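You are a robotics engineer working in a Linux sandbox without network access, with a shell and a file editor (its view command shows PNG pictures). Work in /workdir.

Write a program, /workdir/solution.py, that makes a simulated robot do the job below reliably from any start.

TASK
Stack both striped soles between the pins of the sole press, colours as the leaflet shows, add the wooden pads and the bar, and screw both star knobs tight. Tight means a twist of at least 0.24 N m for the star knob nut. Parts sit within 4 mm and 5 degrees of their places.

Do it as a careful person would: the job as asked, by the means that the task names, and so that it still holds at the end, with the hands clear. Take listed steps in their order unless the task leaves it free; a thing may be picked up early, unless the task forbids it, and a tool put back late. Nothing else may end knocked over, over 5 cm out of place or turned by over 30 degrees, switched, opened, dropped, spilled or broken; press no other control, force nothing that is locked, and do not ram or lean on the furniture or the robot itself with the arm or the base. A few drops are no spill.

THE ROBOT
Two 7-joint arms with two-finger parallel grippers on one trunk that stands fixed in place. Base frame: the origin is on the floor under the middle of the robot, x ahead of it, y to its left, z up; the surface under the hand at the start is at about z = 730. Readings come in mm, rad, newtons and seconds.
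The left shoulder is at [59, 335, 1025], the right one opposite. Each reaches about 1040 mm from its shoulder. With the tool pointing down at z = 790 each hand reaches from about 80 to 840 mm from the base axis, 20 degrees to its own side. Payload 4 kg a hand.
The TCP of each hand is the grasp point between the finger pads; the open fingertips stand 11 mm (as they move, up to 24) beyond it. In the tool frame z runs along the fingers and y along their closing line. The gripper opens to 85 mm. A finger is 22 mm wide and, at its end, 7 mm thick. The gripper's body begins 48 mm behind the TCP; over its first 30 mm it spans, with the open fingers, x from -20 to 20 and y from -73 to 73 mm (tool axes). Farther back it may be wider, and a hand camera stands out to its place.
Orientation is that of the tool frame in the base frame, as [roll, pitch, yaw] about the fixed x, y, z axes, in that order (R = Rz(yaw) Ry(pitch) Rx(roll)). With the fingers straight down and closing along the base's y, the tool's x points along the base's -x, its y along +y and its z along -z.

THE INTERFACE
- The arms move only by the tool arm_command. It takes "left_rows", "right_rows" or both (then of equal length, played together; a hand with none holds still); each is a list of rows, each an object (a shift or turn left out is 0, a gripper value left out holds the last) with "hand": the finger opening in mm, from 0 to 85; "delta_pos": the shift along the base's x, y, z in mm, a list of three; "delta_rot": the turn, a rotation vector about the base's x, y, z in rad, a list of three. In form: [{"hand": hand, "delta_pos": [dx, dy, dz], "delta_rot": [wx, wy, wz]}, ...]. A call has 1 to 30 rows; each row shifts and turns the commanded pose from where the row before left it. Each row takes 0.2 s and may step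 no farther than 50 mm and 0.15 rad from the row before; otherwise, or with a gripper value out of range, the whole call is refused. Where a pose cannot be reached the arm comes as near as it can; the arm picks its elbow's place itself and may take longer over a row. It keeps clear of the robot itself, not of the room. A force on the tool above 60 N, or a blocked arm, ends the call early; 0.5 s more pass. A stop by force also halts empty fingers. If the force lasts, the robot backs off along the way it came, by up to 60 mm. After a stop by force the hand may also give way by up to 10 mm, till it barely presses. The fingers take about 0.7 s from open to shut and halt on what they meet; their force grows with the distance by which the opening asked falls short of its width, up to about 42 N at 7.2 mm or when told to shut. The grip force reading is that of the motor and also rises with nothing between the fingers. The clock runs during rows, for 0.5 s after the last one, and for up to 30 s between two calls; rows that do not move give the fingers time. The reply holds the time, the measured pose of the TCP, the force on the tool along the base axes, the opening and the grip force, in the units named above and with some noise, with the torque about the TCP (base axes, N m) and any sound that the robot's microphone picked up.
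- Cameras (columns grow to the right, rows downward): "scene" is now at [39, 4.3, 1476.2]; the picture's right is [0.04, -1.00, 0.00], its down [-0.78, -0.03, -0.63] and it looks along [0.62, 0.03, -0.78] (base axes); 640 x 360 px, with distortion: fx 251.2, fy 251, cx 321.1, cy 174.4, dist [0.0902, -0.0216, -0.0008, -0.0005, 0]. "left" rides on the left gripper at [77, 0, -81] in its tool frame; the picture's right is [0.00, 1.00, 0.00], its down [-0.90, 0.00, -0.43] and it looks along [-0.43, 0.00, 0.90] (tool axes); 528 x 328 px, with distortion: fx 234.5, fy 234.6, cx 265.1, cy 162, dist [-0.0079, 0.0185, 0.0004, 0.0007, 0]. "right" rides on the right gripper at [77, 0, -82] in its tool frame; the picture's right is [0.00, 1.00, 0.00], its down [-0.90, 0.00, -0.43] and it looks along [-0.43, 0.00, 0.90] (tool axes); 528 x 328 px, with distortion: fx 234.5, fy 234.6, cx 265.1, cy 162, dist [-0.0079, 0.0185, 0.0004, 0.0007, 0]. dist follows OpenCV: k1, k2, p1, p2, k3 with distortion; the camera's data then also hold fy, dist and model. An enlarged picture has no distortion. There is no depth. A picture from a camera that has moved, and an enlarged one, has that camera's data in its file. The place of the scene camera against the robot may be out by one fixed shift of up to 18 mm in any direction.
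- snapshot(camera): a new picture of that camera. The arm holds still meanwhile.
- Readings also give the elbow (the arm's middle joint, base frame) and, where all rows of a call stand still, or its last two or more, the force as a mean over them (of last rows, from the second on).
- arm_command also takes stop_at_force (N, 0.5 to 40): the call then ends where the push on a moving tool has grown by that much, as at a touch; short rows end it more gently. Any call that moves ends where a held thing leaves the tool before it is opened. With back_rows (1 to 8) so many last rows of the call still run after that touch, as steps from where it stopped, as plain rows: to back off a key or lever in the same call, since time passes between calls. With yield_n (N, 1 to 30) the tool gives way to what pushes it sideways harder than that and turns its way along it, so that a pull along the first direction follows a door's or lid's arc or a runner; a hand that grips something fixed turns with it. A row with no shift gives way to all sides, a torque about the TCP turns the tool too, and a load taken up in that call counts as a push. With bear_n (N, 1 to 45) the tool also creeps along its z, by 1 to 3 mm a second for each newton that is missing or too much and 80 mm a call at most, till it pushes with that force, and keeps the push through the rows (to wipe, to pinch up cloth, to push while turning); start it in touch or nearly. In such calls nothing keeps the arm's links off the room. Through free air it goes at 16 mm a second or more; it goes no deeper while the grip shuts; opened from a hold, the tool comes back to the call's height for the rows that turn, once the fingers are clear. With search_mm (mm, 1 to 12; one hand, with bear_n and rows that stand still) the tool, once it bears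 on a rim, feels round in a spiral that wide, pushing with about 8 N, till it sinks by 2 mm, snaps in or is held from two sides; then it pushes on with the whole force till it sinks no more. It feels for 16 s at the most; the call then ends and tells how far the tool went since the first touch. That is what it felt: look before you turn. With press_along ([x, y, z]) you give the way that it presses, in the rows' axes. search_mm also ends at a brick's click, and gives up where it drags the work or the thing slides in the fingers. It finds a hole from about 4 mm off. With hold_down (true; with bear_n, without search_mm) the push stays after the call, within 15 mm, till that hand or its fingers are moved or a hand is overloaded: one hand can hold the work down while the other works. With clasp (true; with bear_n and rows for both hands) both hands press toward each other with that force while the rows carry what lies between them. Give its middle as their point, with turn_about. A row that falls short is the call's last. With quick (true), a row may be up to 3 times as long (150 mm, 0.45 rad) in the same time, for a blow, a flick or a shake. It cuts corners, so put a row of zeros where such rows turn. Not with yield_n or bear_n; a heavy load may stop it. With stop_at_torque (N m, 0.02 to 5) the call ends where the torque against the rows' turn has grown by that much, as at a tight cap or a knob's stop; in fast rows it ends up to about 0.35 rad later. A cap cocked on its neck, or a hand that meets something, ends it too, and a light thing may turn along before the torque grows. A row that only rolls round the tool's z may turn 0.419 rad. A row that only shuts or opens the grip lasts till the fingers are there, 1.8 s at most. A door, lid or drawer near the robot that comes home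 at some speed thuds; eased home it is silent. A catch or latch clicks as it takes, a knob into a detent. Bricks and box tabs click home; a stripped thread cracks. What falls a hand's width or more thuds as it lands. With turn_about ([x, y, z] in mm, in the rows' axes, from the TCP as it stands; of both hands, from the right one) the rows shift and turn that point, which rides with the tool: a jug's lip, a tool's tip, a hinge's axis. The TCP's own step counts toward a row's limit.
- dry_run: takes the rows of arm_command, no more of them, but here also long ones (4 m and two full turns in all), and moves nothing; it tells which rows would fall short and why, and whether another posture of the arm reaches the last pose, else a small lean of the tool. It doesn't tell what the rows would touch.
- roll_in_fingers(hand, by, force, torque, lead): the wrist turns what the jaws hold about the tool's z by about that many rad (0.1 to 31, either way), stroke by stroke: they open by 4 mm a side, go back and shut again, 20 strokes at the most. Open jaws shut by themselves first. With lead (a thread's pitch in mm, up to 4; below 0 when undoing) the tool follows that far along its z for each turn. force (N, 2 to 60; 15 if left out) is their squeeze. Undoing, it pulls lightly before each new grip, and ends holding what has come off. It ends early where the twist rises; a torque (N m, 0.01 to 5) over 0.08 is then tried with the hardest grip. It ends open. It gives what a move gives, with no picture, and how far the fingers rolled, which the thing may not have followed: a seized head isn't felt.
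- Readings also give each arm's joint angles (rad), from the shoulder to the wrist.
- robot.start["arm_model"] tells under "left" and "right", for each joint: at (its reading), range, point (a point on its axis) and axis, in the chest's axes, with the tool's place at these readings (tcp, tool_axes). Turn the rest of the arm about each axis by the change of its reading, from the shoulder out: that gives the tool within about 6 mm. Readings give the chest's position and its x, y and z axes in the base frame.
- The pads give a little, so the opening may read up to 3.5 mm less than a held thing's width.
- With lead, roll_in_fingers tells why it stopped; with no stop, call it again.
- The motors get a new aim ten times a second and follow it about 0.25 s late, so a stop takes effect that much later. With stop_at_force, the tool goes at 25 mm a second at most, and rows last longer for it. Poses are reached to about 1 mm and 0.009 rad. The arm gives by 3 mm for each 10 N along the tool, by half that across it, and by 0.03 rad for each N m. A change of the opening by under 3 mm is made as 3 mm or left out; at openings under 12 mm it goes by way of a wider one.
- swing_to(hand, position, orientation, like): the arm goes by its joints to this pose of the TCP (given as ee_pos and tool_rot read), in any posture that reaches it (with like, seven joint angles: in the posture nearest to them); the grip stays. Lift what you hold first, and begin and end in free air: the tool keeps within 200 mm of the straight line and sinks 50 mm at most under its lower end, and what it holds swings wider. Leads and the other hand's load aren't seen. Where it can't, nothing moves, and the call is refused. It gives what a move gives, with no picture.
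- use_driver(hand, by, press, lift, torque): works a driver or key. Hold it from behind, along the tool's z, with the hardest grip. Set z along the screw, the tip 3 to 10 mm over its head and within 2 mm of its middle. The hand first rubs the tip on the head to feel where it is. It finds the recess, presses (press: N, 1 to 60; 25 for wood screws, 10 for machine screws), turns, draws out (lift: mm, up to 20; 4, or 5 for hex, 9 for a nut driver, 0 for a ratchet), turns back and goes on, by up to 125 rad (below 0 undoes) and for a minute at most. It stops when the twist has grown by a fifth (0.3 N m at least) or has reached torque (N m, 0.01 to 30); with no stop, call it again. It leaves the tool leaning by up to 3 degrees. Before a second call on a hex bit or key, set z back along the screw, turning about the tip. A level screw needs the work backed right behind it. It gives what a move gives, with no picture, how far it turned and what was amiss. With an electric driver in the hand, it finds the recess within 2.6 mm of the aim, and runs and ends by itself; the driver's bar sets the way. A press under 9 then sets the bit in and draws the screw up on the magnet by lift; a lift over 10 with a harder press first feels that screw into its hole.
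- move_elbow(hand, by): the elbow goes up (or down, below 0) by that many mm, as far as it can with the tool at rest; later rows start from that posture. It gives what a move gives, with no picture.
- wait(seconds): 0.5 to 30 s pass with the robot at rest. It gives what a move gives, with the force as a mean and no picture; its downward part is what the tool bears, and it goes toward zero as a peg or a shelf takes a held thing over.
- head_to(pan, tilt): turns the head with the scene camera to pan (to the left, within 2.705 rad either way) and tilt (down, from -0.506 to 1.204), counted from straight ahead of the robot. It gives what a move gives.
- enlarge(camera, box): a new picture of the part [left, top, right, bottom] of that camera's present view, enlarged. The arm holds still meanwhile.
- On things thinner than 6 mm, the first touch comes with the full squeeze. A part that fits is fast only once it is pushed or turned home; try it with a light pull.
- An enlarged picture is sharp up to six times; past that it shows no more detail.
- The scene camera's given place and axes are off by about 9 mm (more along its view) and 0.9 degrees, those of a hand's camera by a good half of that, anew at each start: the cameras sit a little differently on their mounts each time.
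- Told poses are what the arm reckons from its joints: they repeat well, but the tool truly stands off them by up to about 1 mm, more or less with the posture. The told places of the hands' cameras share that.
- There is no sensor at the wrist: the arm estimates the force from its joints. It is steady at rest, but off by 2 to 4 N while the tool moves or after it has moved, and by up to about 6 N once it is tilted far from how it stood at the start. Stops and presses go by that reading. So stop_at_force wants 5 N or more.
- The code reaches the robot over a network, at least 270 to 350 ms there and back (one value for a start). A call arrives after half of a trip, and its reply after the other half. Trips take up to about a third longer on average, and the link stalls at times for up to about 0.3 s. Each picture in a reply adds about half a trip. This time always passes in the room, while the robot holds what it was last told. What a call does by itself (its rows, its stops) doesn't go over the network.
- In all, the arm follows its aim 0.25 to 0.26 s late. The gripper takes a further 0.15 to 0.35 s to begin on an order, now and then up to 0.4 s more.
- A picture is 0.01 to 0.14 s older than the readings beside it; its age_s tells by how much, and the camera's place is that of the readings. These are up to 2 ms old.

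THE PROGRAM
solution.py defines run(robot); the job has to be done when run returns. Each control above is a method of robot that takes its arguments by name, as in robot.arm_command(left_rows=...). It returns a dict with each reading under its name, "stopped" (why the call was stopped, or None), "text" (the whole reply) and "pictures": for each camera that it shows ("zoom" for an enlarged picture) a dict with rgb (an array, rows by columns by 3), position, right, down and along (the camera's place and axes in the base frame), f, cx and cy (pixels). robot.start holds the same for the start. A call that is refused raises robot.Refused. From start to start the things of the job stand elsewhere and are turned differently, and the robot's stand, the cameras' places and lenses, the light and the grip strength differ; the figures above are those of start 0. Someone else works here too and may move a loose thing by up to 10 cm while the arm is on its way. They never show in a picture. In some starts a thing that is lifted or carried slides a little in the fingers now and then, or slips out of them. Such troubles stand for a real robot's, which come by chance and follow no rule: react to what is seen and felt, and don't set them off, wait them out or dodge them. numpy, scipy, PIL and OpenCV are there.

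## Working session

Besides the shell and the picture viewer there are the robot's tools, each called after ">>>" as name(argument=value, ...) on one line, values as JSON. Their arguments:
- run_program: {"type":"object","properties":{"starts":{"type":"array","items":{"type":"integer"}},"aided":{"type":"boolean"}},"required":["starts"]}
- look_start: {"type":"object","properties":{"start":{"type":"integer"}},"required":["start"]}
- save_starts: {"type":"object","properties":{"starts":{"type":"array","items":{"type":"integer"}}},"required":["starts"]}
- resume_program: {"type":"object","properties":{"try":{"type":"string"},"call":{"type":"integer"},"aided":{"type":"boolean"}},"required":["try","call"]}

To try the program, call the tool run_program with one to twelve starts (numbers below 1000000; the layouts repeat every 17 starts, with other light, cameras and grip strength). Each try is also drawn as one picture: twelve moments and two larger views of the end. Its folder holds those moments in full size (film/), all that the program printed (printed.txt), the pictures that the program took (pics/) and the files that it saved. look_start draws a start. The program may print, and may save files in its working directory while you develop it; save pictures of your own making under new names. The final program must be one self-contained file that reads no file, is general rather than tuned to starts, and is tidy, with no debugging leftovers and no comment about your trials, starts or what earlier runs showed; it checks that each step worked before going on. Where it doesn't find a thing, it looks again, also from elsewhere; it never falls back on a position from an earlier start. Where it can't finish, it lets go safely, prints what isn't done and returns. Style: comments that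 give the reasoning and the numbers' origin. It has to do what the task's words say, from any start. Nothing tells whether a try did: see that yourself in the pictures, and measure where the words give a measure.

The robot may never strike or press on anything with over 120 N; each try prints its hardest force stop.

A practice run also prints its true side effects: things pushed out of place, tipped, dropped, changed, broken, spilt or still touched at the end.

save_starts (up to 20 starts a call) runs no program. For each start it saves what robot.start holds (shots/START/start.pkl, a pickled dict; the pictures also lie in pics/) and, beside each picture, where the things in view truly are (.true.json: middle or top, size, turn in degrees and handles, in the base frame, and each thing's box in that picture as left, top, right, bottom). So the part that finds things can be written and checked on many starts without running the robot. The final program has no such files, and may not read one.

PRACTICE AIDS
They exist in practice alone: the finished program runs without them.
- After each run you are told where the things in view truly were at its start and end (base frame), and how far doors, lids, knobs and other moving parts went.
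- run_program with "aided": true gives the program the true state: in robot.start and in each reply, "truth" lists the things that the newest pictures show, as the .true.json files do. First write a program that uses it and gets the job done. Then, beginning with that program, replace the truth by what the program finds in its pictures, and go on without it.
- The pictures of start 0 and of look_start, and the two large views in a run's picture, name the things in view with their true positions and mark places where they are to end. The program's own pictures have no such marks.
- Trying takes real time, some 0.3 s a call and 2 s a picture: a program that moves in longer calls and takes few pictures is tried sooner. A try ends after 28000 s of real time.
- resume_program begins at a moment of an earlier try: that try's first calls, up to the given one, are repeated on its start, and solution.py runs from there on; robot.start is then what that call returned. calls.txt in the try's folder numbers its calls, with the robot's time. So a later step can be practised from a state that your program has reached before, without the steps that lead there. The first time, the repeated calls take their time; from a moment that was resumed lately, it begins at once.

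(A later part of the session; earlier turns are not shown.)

```bash
cd /workdir && cat dev/c_arm.py
```

```text
# ------------------------------------------------------------------------------------- arms

class Setback(Exception):
    """A step did not work; it can be begun anew after another look."""


class Failure(Exception):
    """The job cannot be finished."""


DOWN = turn(x=np.pi)  # fingers down, the camera on the side of +x
SHOULDER = np.array([59.0, 335.0, 1025.0])
WRIST_BEHIND_TCP = 309.5  # from the arm model, as is the stretched arm's 735 mm to the wrist
WRIST_REACH = 724.0
WRIST_TURN = 2.8  # the last joint ends at 3.05
# Elbow up and the last joint near its middle; the left arm's joints count as the right one's mirrored.
PARK_JOINTS = [-0.4, 0.2, -0.1, 1.8, 0.0, 1.1, 0.0]
# The hand as boxes, measured in the hand camera's pictures. A finger and its links: the half width
# along x, from and to how far outward of the pad's face, from and to how far back from the tip.
FINGER = ((11, 0, 7.5, 0, 38), (8, 7, 14, 18, 40), (12, 0, 34, 38, 50), (12, 0, 46, 50, 90), (20, -5, 15, 47, 80))
PALM = ((-24, -37, -90), (24, 37, -47))
WIDE = 70.0  # an opening that shows the camera all of a knob between the fingers
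HAND_CAMERA = ((49, -28, -110), (105, 28, -54))  # round a 42 mm cube that stands askew


def hand_pose(position, lean_x, lean_y, heading):
    return shift(*position) @ turn(lean_x, lean_y) @ turn(z=heading) @ DOWN


def attitude(pose):
    """The counterpart of hand_pose: the hand's lean about the base's x and y, and its heading."""
    x, y, z = pose[:3, 2]
    lean = np.array([y, -x]) / np.sinc(np.arccos(np.clip(-z, -1, 1)) / np.pi)
    return np.r_[lean, yaw_of(turn(*-lean) @ pose)]


def fingertip(gap):
    """How far the tips stand beyond the TCP: they swing on links, from 11 mm open to 24 mm shut."""
    return np.sqrt(57.15 ** 2 - (gap / 2 - 4.9) ** 2) - 32.4


def gripper_boxes(gap):
    """The fingers and the palm in the tool frame, each box as its lowest and its highest corner."""
    tip = fingertip(gap)
    return [np.sort([(-half_width, side * (gap / 2 + inner), tip - front),
                     (half_width, side * (gap / 2 + outer), tip - back)], axis=0)
            for side in (1, -1) for half_width, inner, outer, front, back in FINGER] + [np.array(PALM)]


def hand_boxes(gap):
    return gripper_boxes(gap) + [np.array(HAND_CAMERA)]


def columns(tops):
    """Points, 5 mm apart, all the way from the tops down to the table."""
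    points = np.vstack([tops - [0, 0, depth] for depth in np.arange(0, tops[:, 2].max() - TABLE_Z, 5)])
    return points[points[:, 2] > TABLE_Z]


def clearance(boxes, tool, points, asides=(0.0,)):
    """How close the hand's boxes come to the points, for each shift of it along the closing line."""
    local = apply(inverse(tool), points)
    least = np.full(len(asides), np.inf)
    for low, high in boxes:
        near = local[((low - 10 < local) & (local < high + 10)).all(1)]
        near = near - np.outer(asides, [0, 1, 0])[:, None]
        gaps = np.linalg.norm(near - np.clip(near, low, high), axis=2)
        least = np.minimum(least, gaps.min(1, initial=np.inf))
    return least


def most_room(boxes, tool, points):
    """The room round the hand and its pose, moved off centre if it has less than 4 mm.

    The bar may lie only 10 mm from the plate, and a finger is 7.5 mm thick.
    """
    asides = np.linspace(-5, 5, 21)
    rooms = clearance(boxes, tool, points, asides)
    best = np.argmax(np.minimum(rooms, 4) - 0.01 * abs(asides))
    return rooms[best], tool @ shift(y=asides[best])


class Arm:
    """One arm with its camera, and where the press stands as this arm reckons."""

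    def __init__(self, robot, side):
        self.robot, self.side, self.name = robot, side, "left" if side > 0 else "right"
        self.shoulder = SHOULDER * [1, side, 1]
        self.reading = robot.start
        self.pose = self.told_pose()
        picture = robot.start["pictures"][self.name]
        self.cast = colour_cast(picture)
        self.mount = self.told_mount = inverse(self.pose) @ camera_pose(picture)
        self.press = None
        self.parked = False

    def told_pose(self):
        pose = shift(*self.reading[self.name + "_ee_pos"])
        pose[:3, :3] = Rotation.from_euler("xyz", self.reading[self.name + "_tool_rot"]).as_matrix()
        return pose

    @property
    def gap(self):
        return self.reading[self.name + "_finger_gap"]

    @property
    def joints(self):
        return np.array(self.reading[self.name + "_joint angles"])

    @property
    def twist(self):
        """The torque against a clockwise turn, seen from above."""
        return self.reading[self.name + "_ft_torque"][2]

    @property
    def squeezes(self):
        return self.reading[self.name + "_finger_force"] > 1.5

    def holds(self, thing):
        """Foam may leave the gap that was asked for, as does air; the grip force tells them apart."""
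        handle = thing.handle
        return self.squeezes and (handle.shut or handle.width) - 4 < self.gap < handle.width + 4

    def to_wrist(self, pose):
        return apply(pose, [0, 0, -WRIST_BEHIND_TCP]) - self.shoulder

    def bearing(self, pose):
        x, y, _ = self.to_wrist(pose)
        return np.arctan2(y, x)

    def wrist_turn(self, pose):
        """About the last joint's angle: the hand's heading against that of the arm."""
        return wrapped(attitude(pose)[2] - self.bearing(pose))

    def reaches(self, pose):
        return np.linalg.norm(self.to_wrist(pose)) < WRIST_REACH and abs(self.wrist_turn(pose)) < WRIST_TURN

    def drawn_in(self, pose):
        """The pose, shifted toward the shoulder if it would stretch the arm out."""
        x, y, z = self.to_wrist(pose)
        excess = max(1 - np.sqrt((WRIST_REACH + 4) ** 2 - z ** 2) / np.hypot(x, y), 0)
        return shift(-excess * x, -excess * y) @ pose

    def rows_to(self, goal, step):
        """A straight way with gentle ends, turning the way round that the wrist allows."""
        start = self.pose
        change = attitude(goal) - attitude(start)
        wound = -self.side * self.joints[6]  # tells on which side of half a turn the wrist stands
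        wound += wrapped(self.wrist_turn(start) - wound)
        change[2] = self.wrist_turn(goal) - wound + self.bearing(goal) - self.bearing(start)
        length = max(distance(start, goal) / step, np.linalg.norm(change) / 0.13)
        count = int(length) + 3 if length > 1 else 1
        speeds = np.minimum(np.minimum(np.arange(count), np.arange(count)[::-1]) + 1, 3)
        way = [start] + [self.drawn_in(hand_pose((start + share * (goal - start))[:3, 3],
                                                 *attitude(start) + share * change))
                         for share in np.cumsum(speeds) / speeds.sum()]
        return [{"delta_pos": (after - before)[:3, 3].tolist(),
                 "delta_rot": rotvec(after @ inverse(before)).tolist()} for before, after in zip(way, way[1:])]

    def command(self, rows, **options):
        """Returns why the rows were stopped, or None."""
        self.parked = False
        for first in range(0, len(rows), 30):
            self.reading = self.robot.arm_command(**{self.name + "_rows": rows[first:first + 30]}, **options)
            if self.reading["stopped"]:
                break
        self.pose = self.told_pose()
        return self.reading["stopped"]

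    def move(self, goal, step=42.0, opening=None):
        """Through free air, with at most `step` mm in a row."""
        rows = self.rows_to(goal, step)
        if opening is not None:
            rows[0]["hand"] = opening
        stopped = self.command(rows)
        if stopped or distance(self.pose, goal) > 5:
            raise Setback(f"the {self.name} arm did not arrive ({stopped or 'out of reach'})")
        self.pose = goal

    def feel(self, goal, force=8.0, step=3.0):
        """Slowly, stopping at a touch; returns how many mm were left to go then.

        The force reading is off by up to 4 N on the move, so 8 N is a touch for sure. The stop
        comes 0.25 s late, which at 3 mm a row adds about 12 N.
        """
        if self.command(self.rows_to(goal, step), stop_at_force=force):
            return distance(self.pose, goal)
        self.pose = goal
        return 0.0

    def grip(self, opening):
        self.command([{"hand": opening}])

    def roll(self, depth, squeeze, torque):
        """Screws a knob down by so many mm, or till the twist rises; returns the mm that were made."""
        per_rad = STUD_PITCH / (2 * np.pi)
        self.reading = self.robot.roll_in_fingers(
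            hand=self.name, by=min(depth / per_rad, 31), lead=STUD_PITCH, force=squeeze, torque=torque)
        self.pose, self.parked = self.told_pose(), False
        return self.reading["fingers rolled"] * per_rad

    def wrench(self, angle):
        """One clockwise stroke with the hardest grip; returns the highest twist on its way.

        Slipping jaws bite more and less as the lobes pass, hence four readings. These hold up to
        0.3 N m of the joints' own friction, which is what remains when the fingers open.
        """
        self.grip(0)
        count, twists = int(abs(angle) / 0.4) + 1, []
        for _ in range(4):
            self.command([{"delta_rot": [0.0, 0.0, -angle / 4 / count]}] * count)
            twists.append(self.twist)
        self.grip(WIDE)
        return max(twists) - self.twist

    def rise(self, z):
        if self.pose[2, 3] < z:
            self.command(self.rows_to(self.drawn_in(raised(self.pose, z - self.pose[2, 3])), 20.0))

    def park(self):
        """Beside the work, where the arm hides nothing from the scene camera."""
        if self.parked:
            return
        goal = hand_pose((380, self.side * 500, 990), 0, 0, self.side * 0.4)
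        self.rise(TABLE_Z + 130)
        if abs(self.joints - PARK_JOINTS)[[0, 2, 4]].max() > 1.3:  # a posture that rows would not undo
            self.swing(goal)
        self.move(goal)
        self.parked = True

    def swing(self, goal):
        try:
            self.reading = self.robot.swing_to(
                hand=self.name, position=goal[:3, 3].tolist(), like=PARK_JOINTS,
                orientation=Rotation.from_matrix(goal[:3, :3]).as_euler("xyz").tolist())
            self.pose = self.told_pose()
        except self.robot.Refused:
            print(f"The {self.name} arm keeps its posture.")

    def look(self, points, blockers=()):
        picture = enlarged(self.robot, self.name, self.pose @ self.mount, points)
        # The camera's told place is steadier than the TCP's reading.
        self.pose = camera_pose(picture) @ inverse(self.told_mount)
        fingers = [apply(self.pose, corners_of(*box)) for box in gripper_boxes(self.gap)]
        return View(picture, self.pose @ self.mount, self.cast, fingers + list(blockers))

    def viewpoint(self, point, away, heading=0.0, sideways=0.0, inward=0.0):
        """A pose with the point in the picture's middle, leaning inward as far as the reach needs."""
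        x, y, _ = point - self.shoulder
        for lean in np.arange(inward, 1.0, 0.05):
            facing = turn(z=np.arctan2(y, x)) @ turn(sideways, -lean, 0) @ turn(z=heading) @ DOWN
            # The fingers stand in the picture's lower half: aim a little below the point.
            pose = shift(*point - apply(facing @ self.mount, [0, -0.12 * away, away])) @ facing
            if self.reaches(pose):
                return pose
        raise Setback(f"the {self.name} arm cannot look at {np.round(point)}")

    def calibrate(self, press):
        """Finds the camera's true mount and the press from views with the hand turned and tilted.

        The mount is off by up to 7 mm. That error turns with the hand, while the press stands
        still; the turns show it sideways, the tilts along the hand.
        """
        views = ((0, 0, 0), (1.5, 0, 0), (0.5, 0.5, 0), (-0.5, -0.5, 0), (-1.5, 0, 0), (0, 0, 0.6))
        told_mounts, sightings = [], []
        for heading, sideways, inward in views:
            self.move(self.viewpoint(press[:3, 3], 235, heading, sideways, inward), opening=85)
            told = self.told_pose()
            view = self.look(around(PRESS, press, 35))
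            told_mounts.append(difference(self.told_mount, inverse(told) @ self.pose @ self.told_mount))
            found = seek(view, PRESS, [press], 40, (8, 8, 0.03, 0.05))
            if found.support >= PRESS_SUPPORT:
                press = levelled(found.pose)
                sightings.append((view.pose @ inverse(self.mount) @ self.told_mount, inverse(view.pose) @ found.pose))
        if len(sightings) < len(views) - 1:
            raise Setback(f"the {self.name} camera does not make out the press")
        press[2, 3] = TABLE_Z + PLATE_HEIGHT

        def misfit(steps):
            # Weights: the scatter of one view, the mount's told error, and a level press on the table.
            errors = [difference(stepped(press, steps[6:]), stepped(camera, steps[:6]) @ seen)
                      / [0.3, 0.3, 0.5, 0.004, 0.004, 0.002] for camera, seen in sightings]
            return np.r_[np.ravel(errors), steps / [5, 5, 5, 0.01, 0.01, 0.01, 50, 50, 1, 0.002, 0.002, 1]]

        steps = least_squares(misfit, np.zeros(12), loss="soft_l1", x_scale=([1] * 3 + [0.005] * 3) * 2).x
        self.told_mount = stepped(self.told_mount, np.median(told_mounts, 0))
        self.mount, self.press = stepped(self.told_mount, steps[:6]), stepped(press, steps[6:])
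        self.pose = self.told_pose()
```

```bash
cd /workdir && sed -n 1,290p dev/d_job.py
```

```text
# -------------------------------------------------------------------------------- the job

TRAVEL_HEIGHT = STUD_HEIGHT + 18  # over the plate, for the fingertips and what they carry
ATTEMPTS = 8
SLACK = 1.7  # what is left between a knob and the bar at first: a turn, and the threads' difference
STROKE, STROKES = KNOB.period / 2, 16  # each stroke takes a lobe past one of the jaws
# How far a guess may be off, as (xy, z, tilt, yaw), for a thing that lies flat at a known height,
# that lies about so, that has fallen, and that is held.
FLAT, LYING = (6.0, 0.03, 0.0005, 0.1), (6.0, 6.0, 0.1, 0.1)
FALLEN, HELD = (8.0, 15.0, 0.25, 0.15), (4.0, 3.0, 0.1, 0.05)


@dataclass(eq=False)
class Part:
    name: str
    thing: Thing
    side: int  # the side of the press that it belongs to; 0 for the middle
    seat: np.ndarray  # its final pose in the press's frame
    entry: float  # the height over the plate at which it meets its pins or studs
    pose: np.ndarray = None  # where it was last seen
    lost: bool = True  # whether it has to be sought anew
    arm: Arm = None  # the arm that put it in
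    tried: tuple = ()  # the holds that it has been taken with
    done: bool = False


# hold: the tool's pose in the thing's frame; roll: what the pick adds; seat: as that arm reckons.
Grip = namedtuple("Grip", "arm hold roll seat")
# What a hand has taken, where that lay, and how it is held.
Load = namedtuple("Load", "arm part home hold")


def parts_in_order():
    parts, top = [], 0.0
    for colour in COLOURS + ("wood",):
        things = {side: sole_part(side, colour) for side in (1, -1)}
        top += things[1].height
        parts += [Part(thing.name, thing, side, shift(0, side * SOLE_Y, top), PIN_HEIGHT)
                  for side, thing in things.items()]
    top += BAR_HEIGHT
    parts.append(Part("bar", BAR, 0, shift(z=top), STUD_HEIGHT))
    return parts + [Part(name, KNOB, side, shift(0, side * STUD_Y, top + KNOB_HEIGHT), STUD_HEIGHT)
                    for name, side in (("left knob", 1), ("right knob", -1))]


def opening_for(thing):
    """6 mm to spare at each finger: enough for the aim, and clear of the things next to it."""
    return thing.handle.width + 12


def alike(thing):
    """The turns about its own axis that leave the thing as it was."""
    return [turn(z=angle) for angle in np.arange(0, 2 * np.pi - 0.01, thing.period)]


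def turned_like(thing, pose, other):
    """Of the poses that look alike, the one that is turned most nearly as the other."""
    return min((pose @ same for same in alike(thing)), key=lambda each: np.linalg.norm(difference(other, each)[3:]))


def apart(thing, a, b):
    """The greatest distance of a point of the thing between two poses: sideways, and in height."""
    steps = apply(turned_like(thing, a, b), thing.edges[:, POINT]) - apply(b, thing.edges[:, POINT])
    sideways = steps.mean(0, keepdims=True) if thing is KNOB else steps  # its turn is of no account
    return np.linalg.norm(sideways[:, :2], axis=1).max(), abs(steps[:, 2]).max()


def holds(thing):
    """Every way to hold the thing, as (cost, hold, roll); upright and in the middle costs nothing."""
    handle = thing.handle
    tip, open_tip = fingertip(handle.shut or handle.width), fingertip(opening_for(thing))
    for flip, lean, roll, offset in product((0, np.pi), handle.leans, handle.rolls, handle.offsets):
        # The lowest corner of the tips stays at the handle's depth, however the hand is tilted.
        lift = 11 * np.sin(abs(lean)) + max(
            (opening_for(thing) / 2 + 7.5) * np.sin(abs(roll)) - (tip - open_tip), 0)
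        tips = handle.place @ turn(z=flip) @ shift(offset, 0, lift)
        hold = tips @ DOWN @ turn(y=lean) @ shift(z=-tip)
        yield 4 * abs(lean) + 25 * abs(roll) + abs(offset) / 20, hold, tips @ turn(x=roll) @ inverse(tips)


class Job:
    def __init__(self, robot):
        self.robot = robot
        self.arms = [Arm(robot, side) for side in (1, -1)]
        self.parts = parts_in_order()
        self.scene_cast = colour_cast(robot.start["pictures"]["scene"])
        self.scene_camera = None  # in the press's frame
        self.press = None
        self.load = None

    def park(self, but=None):
        for arm in self.arms:
            if arm is not but:
                arm.park()

    def over(self, tool, z):
        """The tool's pose, raised so that what is at height z under it clears the studs."""
        return raised(tool, max(self.press[2, 3] + TRAVEL_HEIGHT - z, 15))

    # ---- finding

    def scene(self, camera, points):
        return View(enlarged(self.robot, "scene", camera, points), camera, self.scene_cast)

    def find_press(self):
        """Finds the press with the scene camera, and then places all three cameras by it."""
        self.park()
        z = TABLE_Z + PLATE_HEIGHT
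        for pan in (0.0, 0.4, -0.4):
            self.robot.head_to(pan=pan, tilt=0.9)
            camera = camera_pose(self.robot.snapshot(camera="scene")["pictures"]["scene"])
            middle = turn(z=pan) @ shift(610, 0, z)
            view = self.scene(camera, apply(middle, list(product((-210, 210), (-300, 300), [0]))))
            found = seek(view, PRESS, [middle], 250, (8, 8, 0.015, 0.1))
            if found.support:  # seen so obliquely, the plate's front edge misleads; its white lines do not
                view = self.scene(camera, around(PRESS, found.pose, 25))
                found = fit([view], PRESS_LINES, found.pose, (8, 15, 0.015, 0.05))
            if found.support >= GOOD_SUPPORT:
                break
        else:
            raise Setback("the press is not in view")
        self.scene_camera = inverse(found.pose) @ camera
        for arm in self.arms:
            arm.calibrate(shift(*found.pose[:2, 3], z) @ turn(z=yaw_of(found.pose)))
            arm.park()
        self.press = self.arms[0].press

    def twins(self, part):
        """A box round the other knob, so that it is not taken for this one."""
        return [around(other.thing, other.pose, 0) for other in self.parts
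                if other.thing is part.thing and other is not part and not other.lost]

    def survey(self, parts):
        """Looks for the parts with the scene camera: each on its own side first, then everywhere."""
        self.park()
        camera, pictures = self.press @ self.scene_camera, {}
        for part in parts:
            home = 0 if part.thing is KNOB else part.side
            for area in sorted((0, 1, -1), key=lambda area: abs(area - home)):
                middle = self.press @ shift(y=area * 320)  # the rests stand about so far aside
                if area not in pictures:
                    corners = apply(middle, list(product((-290, 290), (-270, 270), [0])))
                    pictures[area] = enlarged(self.robot, "scene", camera, corners)
                view = View(pictures[area], camera, self.scene_cast, self.twins(part))
                top = raised(middle, part.thing.height - (0 if area else PLATE_HEIGHT))
                found = seek(view, part.thing, [top], 280, (6.0, 4.0, 0.03, 0.1))
                if found.support >= GOOD_SUPPORT:
                    part.pose, part.lost = found.pose, False
                    break

    def overlook(self, part, point):
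        """Looks for the part round a point with a hand camera; it may lie askew on other things."""
        arm = self.arms[0 if point[1] > 0 else 1]
        self.park(but=arm)
        ground = shift(point[0], point[1], self.press[2, 3])
        arm.move(arm.viewpoint(ground[:3, 3], 270), opening=85)
        view = arm.look(apply(ground, list(product((-180, 180), (-180, 180), [0]))), self.twins(part))
        level = [raised(ground, part.thing.height + z) for z in (-6, 18, 42)]
        askew = [raised(ground, 25) @ turn(tilt * np.cos(way), tilt * np.sin(way))
                 for tilt in (0.3, 0.6) for way in np.arange(6) * np.pi / 3]
        found = seek(view, part.thing, level + askew, 130, FALLEN)
        if found.support >= GOOD_SUPPORT:
            part.pose, part.lost = found.pose, False

    def find(self, part):
        """Round the place where it was last, then from the head, then all over the table."""
        if part.pose is not None:
            self.overlook(part, part.pose[:3, 3])
        if part.lost:
            self.survey([part])
        for y, x in product((0, 200, -200, 400, -400), (-110, 90)):
            if part.lost:
                self.overlook(part, apply(self.press, [x, y, 0]))
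        if part.lost:
            raise Failure(f"the {part.name} is nowhere to be seen")

    def look_at(self, arm, part, radius):
        """Updates the pose of a part under the hand; returns how far it is from where it was."""
        thing, guess = part.thing, part.pose
        view = arm.look(around(thing, guess, radius), self.twins(part))
        # On the slats, which are as high as the plate, or on the table.
        heights = [arm.press[2, 3] + thing.height - drop for drop in (0, PLATE_HEIGHT)]
        found = fit([view], thing, guess, LYING)
        if found.support < CLEAR_SUPPORT:
            planes = [guess] + [shift(*guess[:2, 3], z) for z in heights]
            found = best_of([found, seek(view, thing, planes, radius, LYING)])
        if found.support < GOOD_SUPPORT:
            part.lost = True
            raise Setback("it is not where it was")
        found = fit([view], thing, turned_like(thing, found.pose, guess), LYING, reach=2.5)
        # One picture gives the height only to a few mm; if the part lies flat, the surface gives it.
        z = min(heights + [(arm.press @ part.seat)[2, 3]], key=lambda z: abs(found.pose[2, 3] - z))
        level = raised(levelled(found.pose), z - found.pose[2, 3])
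        if apart(thing, found.pose, level)[1] < 10:
            flat = fit([view], thing, level, FLAT, reach=3)
            if flat.support >= max(found.support - 0.12, GOOD_SUPPORT):
                found = flat
        part.pose = found.pose
        return max(apart(thing, part.pose, guess))

    # ---- picking

    def grips(self, part):
        """Every arm and hold that reach both the part and its seat, as (cost, grip)."""
        thing = part.thing
        for arm, (cost, hold, roll), same in product(self.arms, holds(thing), alike(thing)):
            pick = part.pose @ same @ roll @ hold
            if not arm.reaches(pick):
                continue
            cost += sum(np.allclose(same @ hold, earlier) for earlier in part.tried)
            for seat in (arm.press @ part.seat @ other for other in alike(thing)):
                place = self.over(seat @ same @ hold, seat[2, 3] - thing.height)
                if arm.reaches(place):
                    effort = 0.3 * (abs(arm.wrist_turn(pick)) + abs(arm.wrist_turn(place)))
                    yield cost + effort + (arm.side == -part.side), Grip(arm, same @ hold, same @ roll @ same.T, seat)

    def obstacles(self, press, near):
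        """Points on the press and on the parts, as far as they are within a hand's reach of `near`."""
        tops = np.vstack([apply(press, press_tops())] + [
            apply(part.pose, part.thing.edges[::2, POINT]) for part in self.parts if not part.lost])
        return columns(tops[np.linalg.norm((tops - near[:3, 3])[:, :2], axis=1) < 150])

    def choose_grip(self, part):
        """The cheapest grip, counting in what it lacks of 5 mm of room round the open hand."""
        at_part, at_seat = (self.obstacles(self.press, pose) for pose in (part.pose, self.press @ part.seat))
        boxes = hand_boxes(opening_for(part.thing))
        best, least = None, np.inf
        for cost, grip in sorted(self.grips(part), key=lambda option: option[0]):
            if cost >= least:
                break
            room = min(most_room(boxes, part.pose @ grip.roll @ grip.hold, at_part)[0],
                       clearance(boxes, grip.seat @ grip.hold, at_seat)[0])
            cost += 0.25 * max(5 - room, 0) ** 2 + 10 * (room < 0.5)
            if cost < least:
                best, least = grip, cost
        if best is None:
            part.lost = True
            raise Setback("it lies out of reach")
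        return best

    def approach(self, part):
        """Brings a hand over the part, until a look confirms the pose that the grip was chosen for."""
        for allowed in (5, 10, 10, 10):
            grip = self.choose_grip(part)
            self.park(but=grip.arm)
            above = self.over(part.pose @ grip.roll @ grip.hold, part.pose[2, 3] - part.thing.height)
            grip.arm.move(grip.arm.drawn_in(above), opening=opening_for(part.thing))
            if self.look_at(grip.arm, part, 110) < allowed and grip.arm.reaches(part.pose @ grip.roll @ grip.hold):
                return grip
        raise Setback("it does not lie still")

    @staticmethod
    def reach_round(arm, goal, height):
        """Lowers the open fingers round a thing; after a touch, once more a little to each side."""
        for aside in (0.0, 1.2, -1.2):
            aim = goal @ shift(y=aside)
            if aside:
                arm.move(raised(aim, height + 5))
            short = arm.feel(aim)
            if short <= 3:
                if short:  # the tips stand on what the thing lies on, and shutting pushes them out further
                    arm.move(raised(arm.pose, 2))
                return
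        raise Setback("the fingers met something")

    def pick(self, part, grip):
        arm, thing = grip.arm, part.thing
        arm.move(raised(part.pose @ grip.roll @ grip.hold, thing.height + 14), step=20)
        if self.look_at(arm, part, 25) > 8:
            raise Setback("it has moved")
        _, goal = most_room(hand_boxes(opening_for(thing)), part.pose @ grip.roll @ grip.hold,
                            self.obstacles(arm.press, part.pose))
        self.reach_round(arm, goal, thing.height)
        arm.grip(thing.handle.shut)
        home = goal @ inverse(grip.hold)  # it gives way to the shutting fingers
        self.load = Load(arm, part, home, inverse(home) @ arm.pose)
        self.check_held()
        if arm.feel(raised(arm.pose, 12), force=20):
            raise Setback("it does not come along")
        arm.move(arm.drawn_in(self.over(arm.pose, part.pose[2, 3] - thing.height + 12)), step=20)
        self.check_held()

    def check_held(self):
        if not self.load.arm.holds(self.load.part.thing):
            raise Setback("the fingers do not hold it")

    # ---- placing

    def look_in_hand(self, hold):
        """Fits the held part, which may have slid from that hold; returns the fit and the new hold."""
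```

```bash
cd /workdir && sed -n 290,549p dev/d_job.py
```

```text
        """Fits the held part, which may have slid from that hold; returns the fit and the new hold."""
        self.check_held()
        arm, part = self.load.arm, self.load.part
        thing = squeezed(part.thing, arm.gap)
        views = [arm.look(around(thing, arm.pose @ inverse(hold), 15))]
        guess = arm.pose @ inverse(hold)
        if thing is BAR:  # its ends are out of the hand camera's view
            views.append(self.scene(arm.press @ self.scene_camera, around(thing, guess, 30)))
        # Between flat pads a thing can slide and tip about the closing line, but not roll. Only the
        # bar may stay askew there, when a rolled hand has taken it.
        locked = np.cross(hold[:3, 1], [0, 0, 1]) * (thing is not BAR)
        found = fit(views, thing, guess, HELD, locked=locked)
        if found.support < CLEAR_SUPPORT:
            tips = arm.pose @ shift(z=fingertip(arm.gap))
            slides = [tips @ shift(x, 0, z) @ turn(y=pitch) @ inverse(tips) @ guess
                      for x, z, pitch in product((-10, 0, 10), (0, 5), np.linspace(-0.3, 0.3, 5))]
            others = best_of(fit(views, thing, slid, HELD, locked=locked) for slid in slides)
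            if others.support > found.support + 0.08:
                found = others
        pose = fit(views, thing, found.pose, HELD, reach=2.5, locked=locked).pose
        return Fit(pose, found.support), inverse(pose) @ arm.pose

    def line_up(self, part, grip):
        """Brings the held part to 5 mm over its pins or studs; returns how it is held."""
        arm, hold, seat = grip.arm, grip.hold, grip.seat
        bottom = seat[2, 3] - part.thing.height
        arm.move(self.over(seat @ hold, bottom), step=25)
        hover = raised(seat, arm.press[2, 3] + part.entry + 5 - bottom)
        for attempt in range(7):
            found, hold = self.look_in_hand(hold)
            if found.support < GOOD_SUPPORT:
                raise Setback("it cannot be made out in the fingers")
            self.load = self.load._replace(hold=hold)
            aside, height = apart(part.thing, found.pose, hover)
            # The joints stick by half a millimetre; the tapers and chamfers catch 1.6 mm and more.
            if aside < 0.7 + 0.15 * attempt and height < 2.5:
                return hold
            if aside > 3 or tilt_of(found.pose) > 0.05:  # set it right before it goes lower
                arm.move(self.over(seat @ hold, bottom), step=15)
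            arm.feel(hover @ hold, step=5)
        raise Setback("it cannot be lined up")

    def place(self, part, grip):
        arm, seat = grip.arm, grip.seat
        hold = self.line_up(part, grip)
        # If the fingertips reach below the part, they land first; it then drops that little.
        tips = corners_of((-11, -arm.gap / 2, 0), (11, arm.gap / 2, fingertip(arm.gap)))
        below = -part.thing.height - apply(hold, tips)[:, 2].min()
        arm.feel(raised(seat, max(below + 0.5, 0)) @ hold)
        # Foam that catches on a pin turns in the fingers with too little force to be felt.
        caught = arm.press[2, 3] + part.entry - (seat[2, 3] - part.thing.height)
        found, _ = self.look_in_hand(hold)
        if found.support >= GOOD_SUPPORT and apart(part.thing, found.pose, seat)[1] > 0.7 * caught:
            raise Setback("it does not go down")
        self.let_go(arm, part.thing)
        arm.move(self.over(arm.pose, seat[2, 3] - part.thing.height + 45), step=20)
        part.pose = seat
        self.look_at(arm, part, 25)
        if not self.is_seated(arm, part):
            raise Setback("it does not sit in its place")

    def let_go(self, arm, thing):
        arm.grip(opening_for(thing))
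        self.load = None
        arm.feel(raised(arm.pose, 20), force=15, step=5)

    @staticmethod
    def is_seated(arm, part):
        aside, height = apart(part.thing, part.pose, arm.press @ part.seat)
        return aside < 3 and height < 4  # the task allows 4 mm

    # ---- the knobs

    def set_on_stud(self, part, grip):
        arm, on_thread = grip.arm, raised(grip.seat, THREAD_LENGTH)
        hold = self.line_up(part, grip)
        if arm.feel(on_thread @ hold, step=2) > 3:  # it stands on the stud's rim
            arm.command([{}] * 3, bear_n=10, search_mm=4)
        arm.command([{}] * 3, bear_n=6)
        if max(apart(KNOB, self.look_in_hand(hold)[0].pose, on_thread)) > 4.5:
            raise Setback("it does not go onto the stud")
        part.pose, self.load = on_thread, None

    def knob_grip(self, part, heading=0.0):
        """The tool's pose round a knob on its stud, with the wrist so far from its middle."""
        position = apply(part.pose @ KNOB.handle.place, [0, 0, fingertip(KNOB.handle.width)])
        return hand_pose(position, 0, 0, part.arm.bearing(hand_pose(position, 0, 0, 0)) + heading)

    def reach_knob(self, part):
        arm, grip = part.arm, self.knob_grip(part)
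        if distance(arm.pose, grip) > 5:
            self.park(but=arm)
            if arm.squeezes:
                arm.grip(opening_for(KNOB))
            arm.move(raised(grip, 40), opening=opening_for(KNOB))
            if arm.feel(grip) > 3:
                raise Setback("the fingers met something")

    @staticmethod
    def see_knob(part):
        seat = part.arm.press @ part.seat
        view = part.arm.look(around(KNOB, part.pose, 20))
        found = seek(view, KNOB, [seat, raised(seat, THREAD_LENGTH)], 10, LYING)
        if found.support < GOOD_SUPPORT:
            raise Setback("it cannot be made out on its stud")
        return found.pose

    def leave_knob(self, part):
        """Lets go and looks; returns how far the knob stands over its place."""
        arm = part.arm
        arm.grip(WIDE)
        arm.feel(raised(arm.pose, 20), force=15, step=5)
        height = (self.see_knob(part) - arm.press @ part.seat)[2, 3]
        arm.rise(arm.pose[2, 3] + 40)
        return height

    def spin(self, part, height, squeeze, torque):
        """Spins a knob down to that height over its place, or till it meets that torque.

        The reading's scatter ends a call now and then, too. So the knob has met something only
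        when two calls in a row have got no further.
        """
        seat, stalls = part.arm.press @ part.seat, 0
        for _ in range(16):  # a call makes about two turns
            depth = part.pose[2, 3] - seat[2, 3] - height
            if depth < 0.05 or stalls == 2:
                break
            self.reach_knob(part)
            made = part.arm.roll(depth, squeeze, torque)
            part.pose = raised(part.pose, -made)
            stalls = stalls + 1 if made < 0.03 else 0

    def run_down(self, part):
        """Screws a knob down to about a turn over the bar, and no further.

        The studs stand outside the pads: a knob that goes on by itself levers the other end of
        the bar up by eight times as much, over the thread that the other knob needs.
        """
        self.spin(part, SLACK, squeeze=15, torque=0.4)
        height = self.leave_knob(part)
        if height > SLACK + 3:  # the picture gives it to 2 mm
            part.pose = raised(part.arm.press @ part.seat, height - 2)
            raise Setback("it has not gone down the thread")

    def snug(self, part, ease):
        """Spins a knob till it touches the bar, with a squeeze that slips there, and eases it by that angle."""
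        self.spin(part, -SLACK, squeeze=6, torque=0.07)
        part.pose = part.arm.press @ part.seat
        if ease:
            part.arm.move(self.knob_grip(part, -ease / 2), opening=WIDE)
            part.arm.wrench(-ease)
        if abs(self.leave_knob(part)) > 4:
            raise Setback("it does not stand on the bar")

    def tighten(self, part):
        """Twists a knob till the jaws slip on it; returns whether it turned at all.

        The wrist feels alike whether the jaws slip or the knob drags on the bar; the pictures
        tell them apart, to 0.01 rad. The twist is read to 0.05 N m.
        """
        arm, start = part.arm, self.knob_grip(part, STROKE / 2)
        self.reach_knob(part)
        arm.move(start, opening=WIDE)
        yaw, moved = yaw_of(self.see_knob(part)), False
        for _ in range(STROKES):
            twist = arm.wrench(STROKE)
            arm.move(start)
            before, yaw = yaw, yaw_of(self.see_knob(part))
            if STROKE / 2 + wrapped(before - yaw - STROKE / 2, KNOB.period) > 0.05:
                moved = True
            elif twist > TIGHT + 0.05:
                break
        else:
            raise Setback("it does not get tight")
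        if abs(self.leave_knob(part)) > 4:
            raise Setback("it is not in its place")
        print(f"The {part.name} holds a twist of {twist:.2f} N m.")
        return moved

    # ---- the whole

    def put_back(self):
        """Lays what a hand holds where it came from, and notes where the part is to be sought."""
        arm, part, home, hold = self.load
        back = raised(home, 1) @ hold
        if arm.holds(part.thing) and distance(arm.pose, back) > 3:
            stuck = arm.feel(self.over(arm.pose, arm.pose[2, 3] - fingertip(arm.gap)), force=25, step=5)
            if not stuck and not arm.command(arm.rows_to(raised(back, arm.pose[2, 3] - back[2, 3]), 25)):
                arm.feel(back, step=4)
        part.pose, part.lost = arm.pose @ inverse(hold), distance(arm.pose, back) > 15
        self.let_go(arm, part.thing)

    def recover(self):
        """Empties both hands and takes them up."""
        if self.load:
            self.put_back()
        for arm in self.arms:
            if arm.squeezes:
                arm.grip(min(arm.gap + 12, 85))
            arm.rise(TABLE_Z + PLATE_HEIGHT + TRAVEL_HEIGHT + 25)

    def put_in(self, part):
        if part.lost:
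            self.find(part)
        grip = self.approach(part)
        part.arm, part.tried = grip.arm, part.tried + (grip.hold,)
        if part.thing is KNOB:
            self.pick(part, grip)
            self.set_on_stud(part, grip)
        elif not self.is_seated(grip.arm, part):  # it may have fallen into its place
            self.pick(part, grip)
            self.place(part, grip)

    def persist(self, name, step, *arguments):
        for _ in range(ATTEMPTS):
            try:
                return step(*arguments)
            except Setback as setback:
                print(f"The {name}: {setback}.")
                self.recover()
        raise Failure(f"the {name} failed {ATTEMPTS} times")

    def add(self, part):
        self.persist(part.name, self.put_in, part)
        if part.thing is KNOB:
            self.persist(part.name, self.run_down, part)
        else:
            part.done = True

    def do(self):
        self.persist("press", self.find_press)
        self.persist("survey", self.survey, self.parts)
        for part in self.parts:
            self.add(part)
        # The first knob to touch lifts the bar's far end up to the other one. Eased by a quarter
        # turn, it lets that end down on its pad again, and the bar is clamped level.
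        left, right = self.parts[-2:]
        self.persist(left.name, self.snug, left, np.pi / 2)
        self.persist(right.name, self.snug, right, 0.0)
        # Each knob changes the load on the other one: take turns till one is found tight as it is.
        for knob, other in ((left, right), (right, left)) * 3:
            knob.done = False
            moved = self.persist(knob.name, self.tighten, knob)
            knob.done = True
            if other.done and not moved:
                break


def run(robot):
    job = Job(robot)
    try:
        job.do()
    except (Failure, Setback, robot.Refused) as reason:
        print(f"Stopped: {reason}.")
    try:
        job.recover()
        job.park()
    except (Setback, robot.Refused) as reason:
        print(f"The hands are not parked: {reason}.")
    print("Not done:", ", ".join(part.name for part in job.parts if not part.done) or "nothing")
```

```bash
cd /workdir && cat dev/e_debug.py dev/build.sh dev/sum.sh dev/off.py dev/mont.py; ls runs | tail -20
```

```text
# ================= DEBUG =================
import pickle, time, traceback
np.set_printoptions(suppress=True, precision=1, linewidth=220)
DBG = dict(fits=[], n=0, truth=None, t=0, calls=0, overlay=0)
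def pp(T): return 'None' if T is None else '%s %s' % (T[:3, 3], np.degrees(rotvec(T)).round(2).tolist())
class Spy:
    def __init__(s, robot): s._r = robot; s.start = robot.start; s.Refused = robot.Refused
    def __getattr__(s, name):
        f = getattr(s._r, name)
        def g(**kw):
            r = f(**kw); DBG['calls'] += 1
            if 't' in r: DBG['t'] = r['t']
            if r.get('truth') is not None and r.get('pictures'): DBG['truth'] = r['truth']
            if r.get('stopped'): print('   STOP call', DBG['calls'], name, r['stopped'])
            if name == 'roll_in_fingers': print('   ROLL', kw, {k: v for k, v in r.items() if not k.startswith(('left', 'right', 'chest', 'text', 'truth', 'pictures', 'head', 'stops'))}, r[kw['hand'] + '_ee_pos'], r[kw['hand'] + '_joint angles'][6])
            extra = {k: v for k, v in r.items() if not k.startswith(('left', 'right', 'chest', 'text', 'truth', 'pictures', 'head', 'stops', 'stopped', 'fingers', 'strokes')) and k != 't' and 'times' not in k}
            if extra and 'taken' not in extra: print('   EXTRA call', DBG['calls'], extra)
            return r
        return g
_fit = fit
def fit(views, thing, guess, spread, reach=6.0, **k):
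    f = _fit(views, thing, guess, spread, reach, **k); DBG['fits'].append((views, thing, f)); return f
def overlay(views, thing, pose, tag):
    for k, v in enumerate(views):
        im = cv2.resize(v.rgb.clip(0, 255).astype(np.uint8)[:, :, ::-1], None, fx=2, fy=2)
        im[cv2.resize(v.free, None, fx=2, fy=2) < .5] //= 2
        if pose is not None:
            for u in (v.project(apply(pose, thing.edges[:, :3])) * 2 + .5): cv2.circle(im, tuple(np.round(u * 16).astype(int).clip(-1e6, 1e6).astype(int).tolist()), 16, (0, 0, 255), -1, cv2.LINE_AA, 4)
        cv2.imwrite('o%03d_%s%s.jpg' % (DBG['calls'], tag, 'abc'[k] if k else ''), im)
def true_near(thing, pose):
    key = {'bar': 'bar', 'knob': 'knob', 'pad': 'pad'}.get(thing.name.split()[-1]) or thing.name.split()[1]
    c = [t for t in DBG['truth'] or [] if key in t['name']]
    if not c or pose is None: return ''
    mid = apply(pose, [0, 0, -thing.height / 2]); t = min(c, key=lambda t: np.linalg.norm(mid - t['centre']))
    return 'err %s true yaw %s tilt %s' % (mid - t['centre'], t.get('yaw'), t.get('tilt'))
def wrap(cls, name, after):
    f = getattr(cls, name)
    def g(self, *a, **k):
        DBG['fits'] = []; t = time.process_time()
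        try: r = f(self, *a, **k)
        except Setback: after(self, a, None, time.process_time() - t, True); raise
        after(self, a, r, time.process_time() - t, False); return r
    setattr(cls, name, g)
def after_look(tag):
    def a(self, args, r, cpu, failed):
        if not DBG['fits']: return
        arm, part = (self.load.arm, self.load.part) if tag == 'hand' else (args[0].arm, args[0]) if tag == 'knob' else args[:2]
        if tag == 'hand': views, thing, f = DBG['fits'][-1]; f = r[0]
        elif failed or tag == 'knob': views, thing, f = max(DBG['fits'], key=lambda x: x[2].support)
        else: views, thing, f = next(x for x in DBG['fits'][::-1] if x[2].pose is part.pose)
        if tag == 'look' and not failed and DBG['fits'][-1][2] is f and len(DBG['fits']) > 2: print('      free', pp(DBG['fits'][-2][2].pose), '%.2f' % DBG['fits'][-2][2].support)
        print('  [%d t%.0f] %s %s%s sup %.2f n%d' % (DBG['calls'], DBG['t'], tag, thing.name, ' FAILED' * failed, f.support, len(DBG['fits'])), pp(f.pose), true_near(thing, f.pose),
              ('| hold %s gap %.1f f %.1f' % (pp(r[1] @ DOWN), arm.gap, arm.reading[arm.name + '_finger_force']) if tag == 'hand' and r is not None else ''), '| seat', difference(arm.press @ part.seat, f.pose)[:3])
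        overlay(views, thing, f.pose, tag)
        if failed or f.support < 0.8:
            pickle.dump(dict(views=[(v.rgb.astype(np.float16), v.pose, v.f, v.centre, v.free > .5) for v in views], name=thing.name, fits=[x[2].pose for x in DBG['fits']], tool=arm.pose, gap=arm.gap), open('v%03d.pkl' % DBG['calls'], 'wb'))
    return a
wrap(Job, 'look_at', after_look('look')); wrap(Job, 'look_in_hand', after_look('hand'))
def after_cal(self, a, r, cpu, failed):
    print('CAL', self.name, 'mount err', difference(self.told_mount, self.mount) * [1, 1, 1, 1e3, 1e3, 1e3], 'press', pp(self.press), 'cpu %.1f' % cpu, self.reading[self.name + '_joint angles'])
    by = {}
    for v, th, f in DBG['fits']: by.setdefault(id(v[0]), []).append((v, f))
    for l in by.values():
        v, f = max(l, key=lambda x: x[1].support)
        print('    sup', [round(float(x[1].support), 2) for x in l], '' if failed else difference(self.press, v[0].pose @ inverse(self.told_mount) @ self.mount @ inverse(v[0].pose) @ f.pose) * [1, 1, 1, 1e3, 1e3, 1e3])
wrap(Arm, 'calibrate', after_cal)
def after_survey(self, a, r, cpu, failed):
    print('SURVEY cpu %.1f' % cpu)
    for p in a[0]:
        fs = sorted([round(float(f.support), 2) for v, th, f in DBG['fits'] if th is p.thing], reverse=True)
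        print('   ', p.thing.name, pp(p.pose), fs[:6])
wrap(Job, 'survey', after_survey)
def after_overlook(self, a, r, cpu, failed):
    part = a[0]
    if not DBG['fits']: print('OVERLOOK', part.thing.name, a[1], 'nothing'); return
    views, thing, f = max(DBG['fits'], key=lambda x: x[2].support)
    print('OVERLOOK [%d]' % DBG['calls'], thing.name, a[1], 'sup %.2f n%d' % (f.support, len(DBG['fits'])), pp(f.pose), true_near(thing, f.pose), 'cpu %.1f' % cpu); overlay(views, thing, f.pose, 'over')
wrap(Job, 'overlook', after_overlook)
_see = Job.see_knob
def see_knob(part):
    DBG['fits'] = []
    try: return _see(part)
    finally:
        if DBG['fits']:
            views, thing, f = max(DBG['fits'], key=lambda x: x[2].support)
            print('   K [%d t%.0f] %s sup %.2f n%d yaw %.1f' % (DBG['calls'], DBG['t'], part.name, f.support, len(DBG['fits']), np.degrees(yaw_of(f.pose)) % 72), true_near(thing, f.pose), '| seat', difference(part.arm.press @ part.seat, f.pose)[:3], 'gap %.0f' % part.arm.gap)
            overlay(views, thing, f.pose, 'knob')
            if f.support < 0.8: pickle.dump(dict(views=[(v.rgb.astype(np.float16), v.pose, v.f, v.centre, v.free > .5) for v in views], name=thing.name, fits=[x[2].pose for x in DBG['fits']], tool=part.arm.pose, gap=part.arm.gap, seat=part.arm.press @ part.seat), open('v%03d.pkl' % DBG['calls'], 'wb'))
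Job.see_knob = staticmethod(see_knob)
_wr = Arm.wrench
def wrench(self, angle):
    log = []; cmd = self.command
    def c(rows, **k): r = cmd(rows, **k); log.append((round(self.twist, 2), self.gap, self.reading[self.name + '_finger_force'])); return r
    self.command = c
    try: t = _wr(self, angle)
    finally: del self.command
    print('   W [%d] %s %.2f twist %.2f' % (DBG['calls'], self.name, angle, t), [x[0] for x in log], [x[1] for x in log[:-1]], log[-2][2]); return t
Arm.wrench = wrench
def after_grip(self, a, g, cpu, failed):
    if g: print('GRIP', a[0].thing.name, g.arm.name, 'hold', pp(g.hold @ DOWN), 'roll', np.degrees(rotvec(g.roll)), 'cpu %.1f' % cpu, g.arm.reading[g.arm.name + '_joint angles'])
wrap(Job, 'choose_grip', after_grip)
_rr = Job.reach_round
def reach_round(arm, goal, height):
    print('      reach', pp(goal @ DOWN), 'aside %.1f' % DBG['aside'][0], 'room %.1f' % DBG['aside'][1]); _rr(arm, goal, height)
Job.reach_round = staticmethod(reach_round)
_mr = most_room
def most_room(boxes, tool, points):
    r = _mr(boxes, tool, points); DBG['aside'] = difference(tool, r[1])[1], r[0]; return r
def save_state(job, name):
    pickle.dump(dict(arms=[{k: v for k, v in a.__dict__.items() if k not in ('robot', 'reading')} for a in job.arms], parts=[(p.pose, p.done, p.lost) for p in job.parts],
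                     job={k: v for k, v in job.__dict__.items() if k not in ('robot', 'arms', 'parts', 'load')}, pics=job.robot.start['pictures']), open(name, 'wb'))
_add = Job.add
def add(self, part):
    if part.done: return
    print('== %s at call %d t %.0f' % (part.name, DBG['calls'], DBG['t'])); save_state(self, 's%03d.pkl' % DBG['calls']); _add(self, part)
Job.add = add
_run = run
def run(robot):
    spy = Spy(robot)
    try:
        if RESUME:
            s = pickle.load(open(RESUME, 'rb')); spy.start = dict(robot.start, pictures=s['pics']); DBG['calls'] = int(RESUME[-7:-4])
            def resumed(job):
                job.__dict__.update(s['job'])
                for a, d in zip(job.arms, s['arms']): a.__dict__.update(d)
                for p, d in zip(job.parts, s['parts']): p.pose, p.done, p.lost = (d + (False,))[:3]
                Job.survey, survey = (lambda j, p: setattr(Job, 'survey', survey)), Job.survey
            Job.find_press = resumed
        _run(spy)
    except Exception: print(traceback.format_exc())

    if 'truth' in robot.start:
        spy.snapshot(camera='scene'); print('FINAL', [(t['name'].split()[0], t['centre'], t.get('yaw'), t.get('tilt')) for t in DBG['truth'] if any(k in t['name'] for k in ('layer', 'pad', 'bar', 'knob'))])
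    print('\n'.join(' ' * 199 for _ in range(9)))
    print('END calls', DBG['calls'], 't', DBG['t'], 'cpu', time.process_time())
#!/bin/bash
# build.sh [final | path of state pickle to resume from]
cd /workdir
cat dev/a_things.py dev/b_vision.py dev/c_arm.py dev/d_job.py > solution.py
if [ "$1" != final ]; then cat dev/e_debug.py >> solution.py; [ -f dev/f_extra.py ] && cat dev/f_extra.py >> solution.py; if [ -n "$1" ]; then echo "RESUME = '/workdir/$1'" >> solution.py; else echo "RESUME = None" >> solution.py; fi; fi
python -m pyflakes solution.py 2>/dev/null; python -c "exec(open('solution.py').read())"
#!/bin/bash
# short summary of runs given by number
cd /workdir
for n in "$@"; do for d in runs/${n}_*; do echo "##### $d"; grep -E "^The |^Stopped|^Not done|^END|^FINAL|TWIST|Traceback|Error|STOP|OVERLOOK|FAILED|EXTRA|^CAL" $d/printed.txt | grep -v "twist at the wrist" | cut -c1-700; done; done
import pickle,json,glob,sys,os
sys.path.insert(0,'/workdir/dev')
exec(''.join(open('/workdir/dev/'+f).read() for f in('a_things.py','b_vision.py','c_arm.py','d_job.py')))
from mont import mont
np.set_printoptions(suppress=True,precision=2,linewidth=220)
def pp(T): return 'None' if T is None else '%s %s' % (T[:3, 3].round(1), np.degrees(rotvec(T)).round(2).tolist())
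THINGS={p.thing.name:p.thing for p in parts_in_order()}
def loadv(f):
    d=pickle.load(open(f,'rb')); vs=[]
    for rgb,pose,ff,c,free in d['views']:
        v=View(dict(rgb=rgb.astype(np.float32),f=ff,cx=c[0],cy=c[1]),pose,np.ones(3)); v.free=free.astype(np.float32); vs.append(v)
    d['views']=vs; d['thing']=THINGS[d['name']]; return d
def loadpic(f):
    j=json.load(open(f[:-4]+'.json')); j['rgb']=cv2.imread(f)[:,:,::-1]; return j
def draw(v,thing,pose,s=2,gamma=1):
    im=cv2.resize((255*(v.rgb.clip(0,255)/255)**gamma).astype(np.uint8)[:,:,::-1],None,fx=s,fy=s)
    if pose is not None:
        for u in v.project(apply(pose,thing.edges[:,:3]))*s+(s-1)/2: cv2.circle(im,tuple(np.round(u*16).clip(-1e6,1e6).astype(int).tolist()),16,(0,0,255),-1,cv2.LINE_AA,4)
    return im
import sys,cv2,numpy as np
def mont(ims,cols=3,size=(528,328),out='/workdir/tmp/all.png',labels=None):
    a=[]
    for i,im in enumerate(ims):
        l=labels[i] if labels else str(i)
        if isinstance(im,str): l=im.split('/')[-1][:-4]; im=cv2.imread(im)
        im=cv2.resize(np.ascontiguousarray(im),size,interpolation=cv2.INTER_AREA if im.shape[1]>size[0] else cv2.INTER_LINEAR); cv2.putText(im,l,(5,16),0,0.5,(0,0,255),1); a.append(im)
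    while len(a)%cols: a.append(a[0]*0)
    cv2.imwrite(out,np.vstack([np.hstack(a[i:i+cols]) for i in range(0,len(a),cols)]))
if __name__=='__main__': mont(sys.argv[1:])
025_start16
026_start16
027_start16
028_start16
029_start16
030_start16
031_start2
031_start3
031_start4
031_start6
032_start18
032_start22
032_start24
032_start25
032_start27
032_start28
032_start29
032_start30
032_start31
032_start32
```

```bash
cd /workdir && dev/build.sh final && awk 'length>120' solution.py | wc -l && tail -5 solution.py
```

```text
0
        job.recover()
        job.park()
    except (Setback, robot.Refused) as reason:
        print(f"The hands are not parked: {reason}.")
    print("Not done:", ", ".join(part.name for part in job.parts if not part.done) or "nothing")
```

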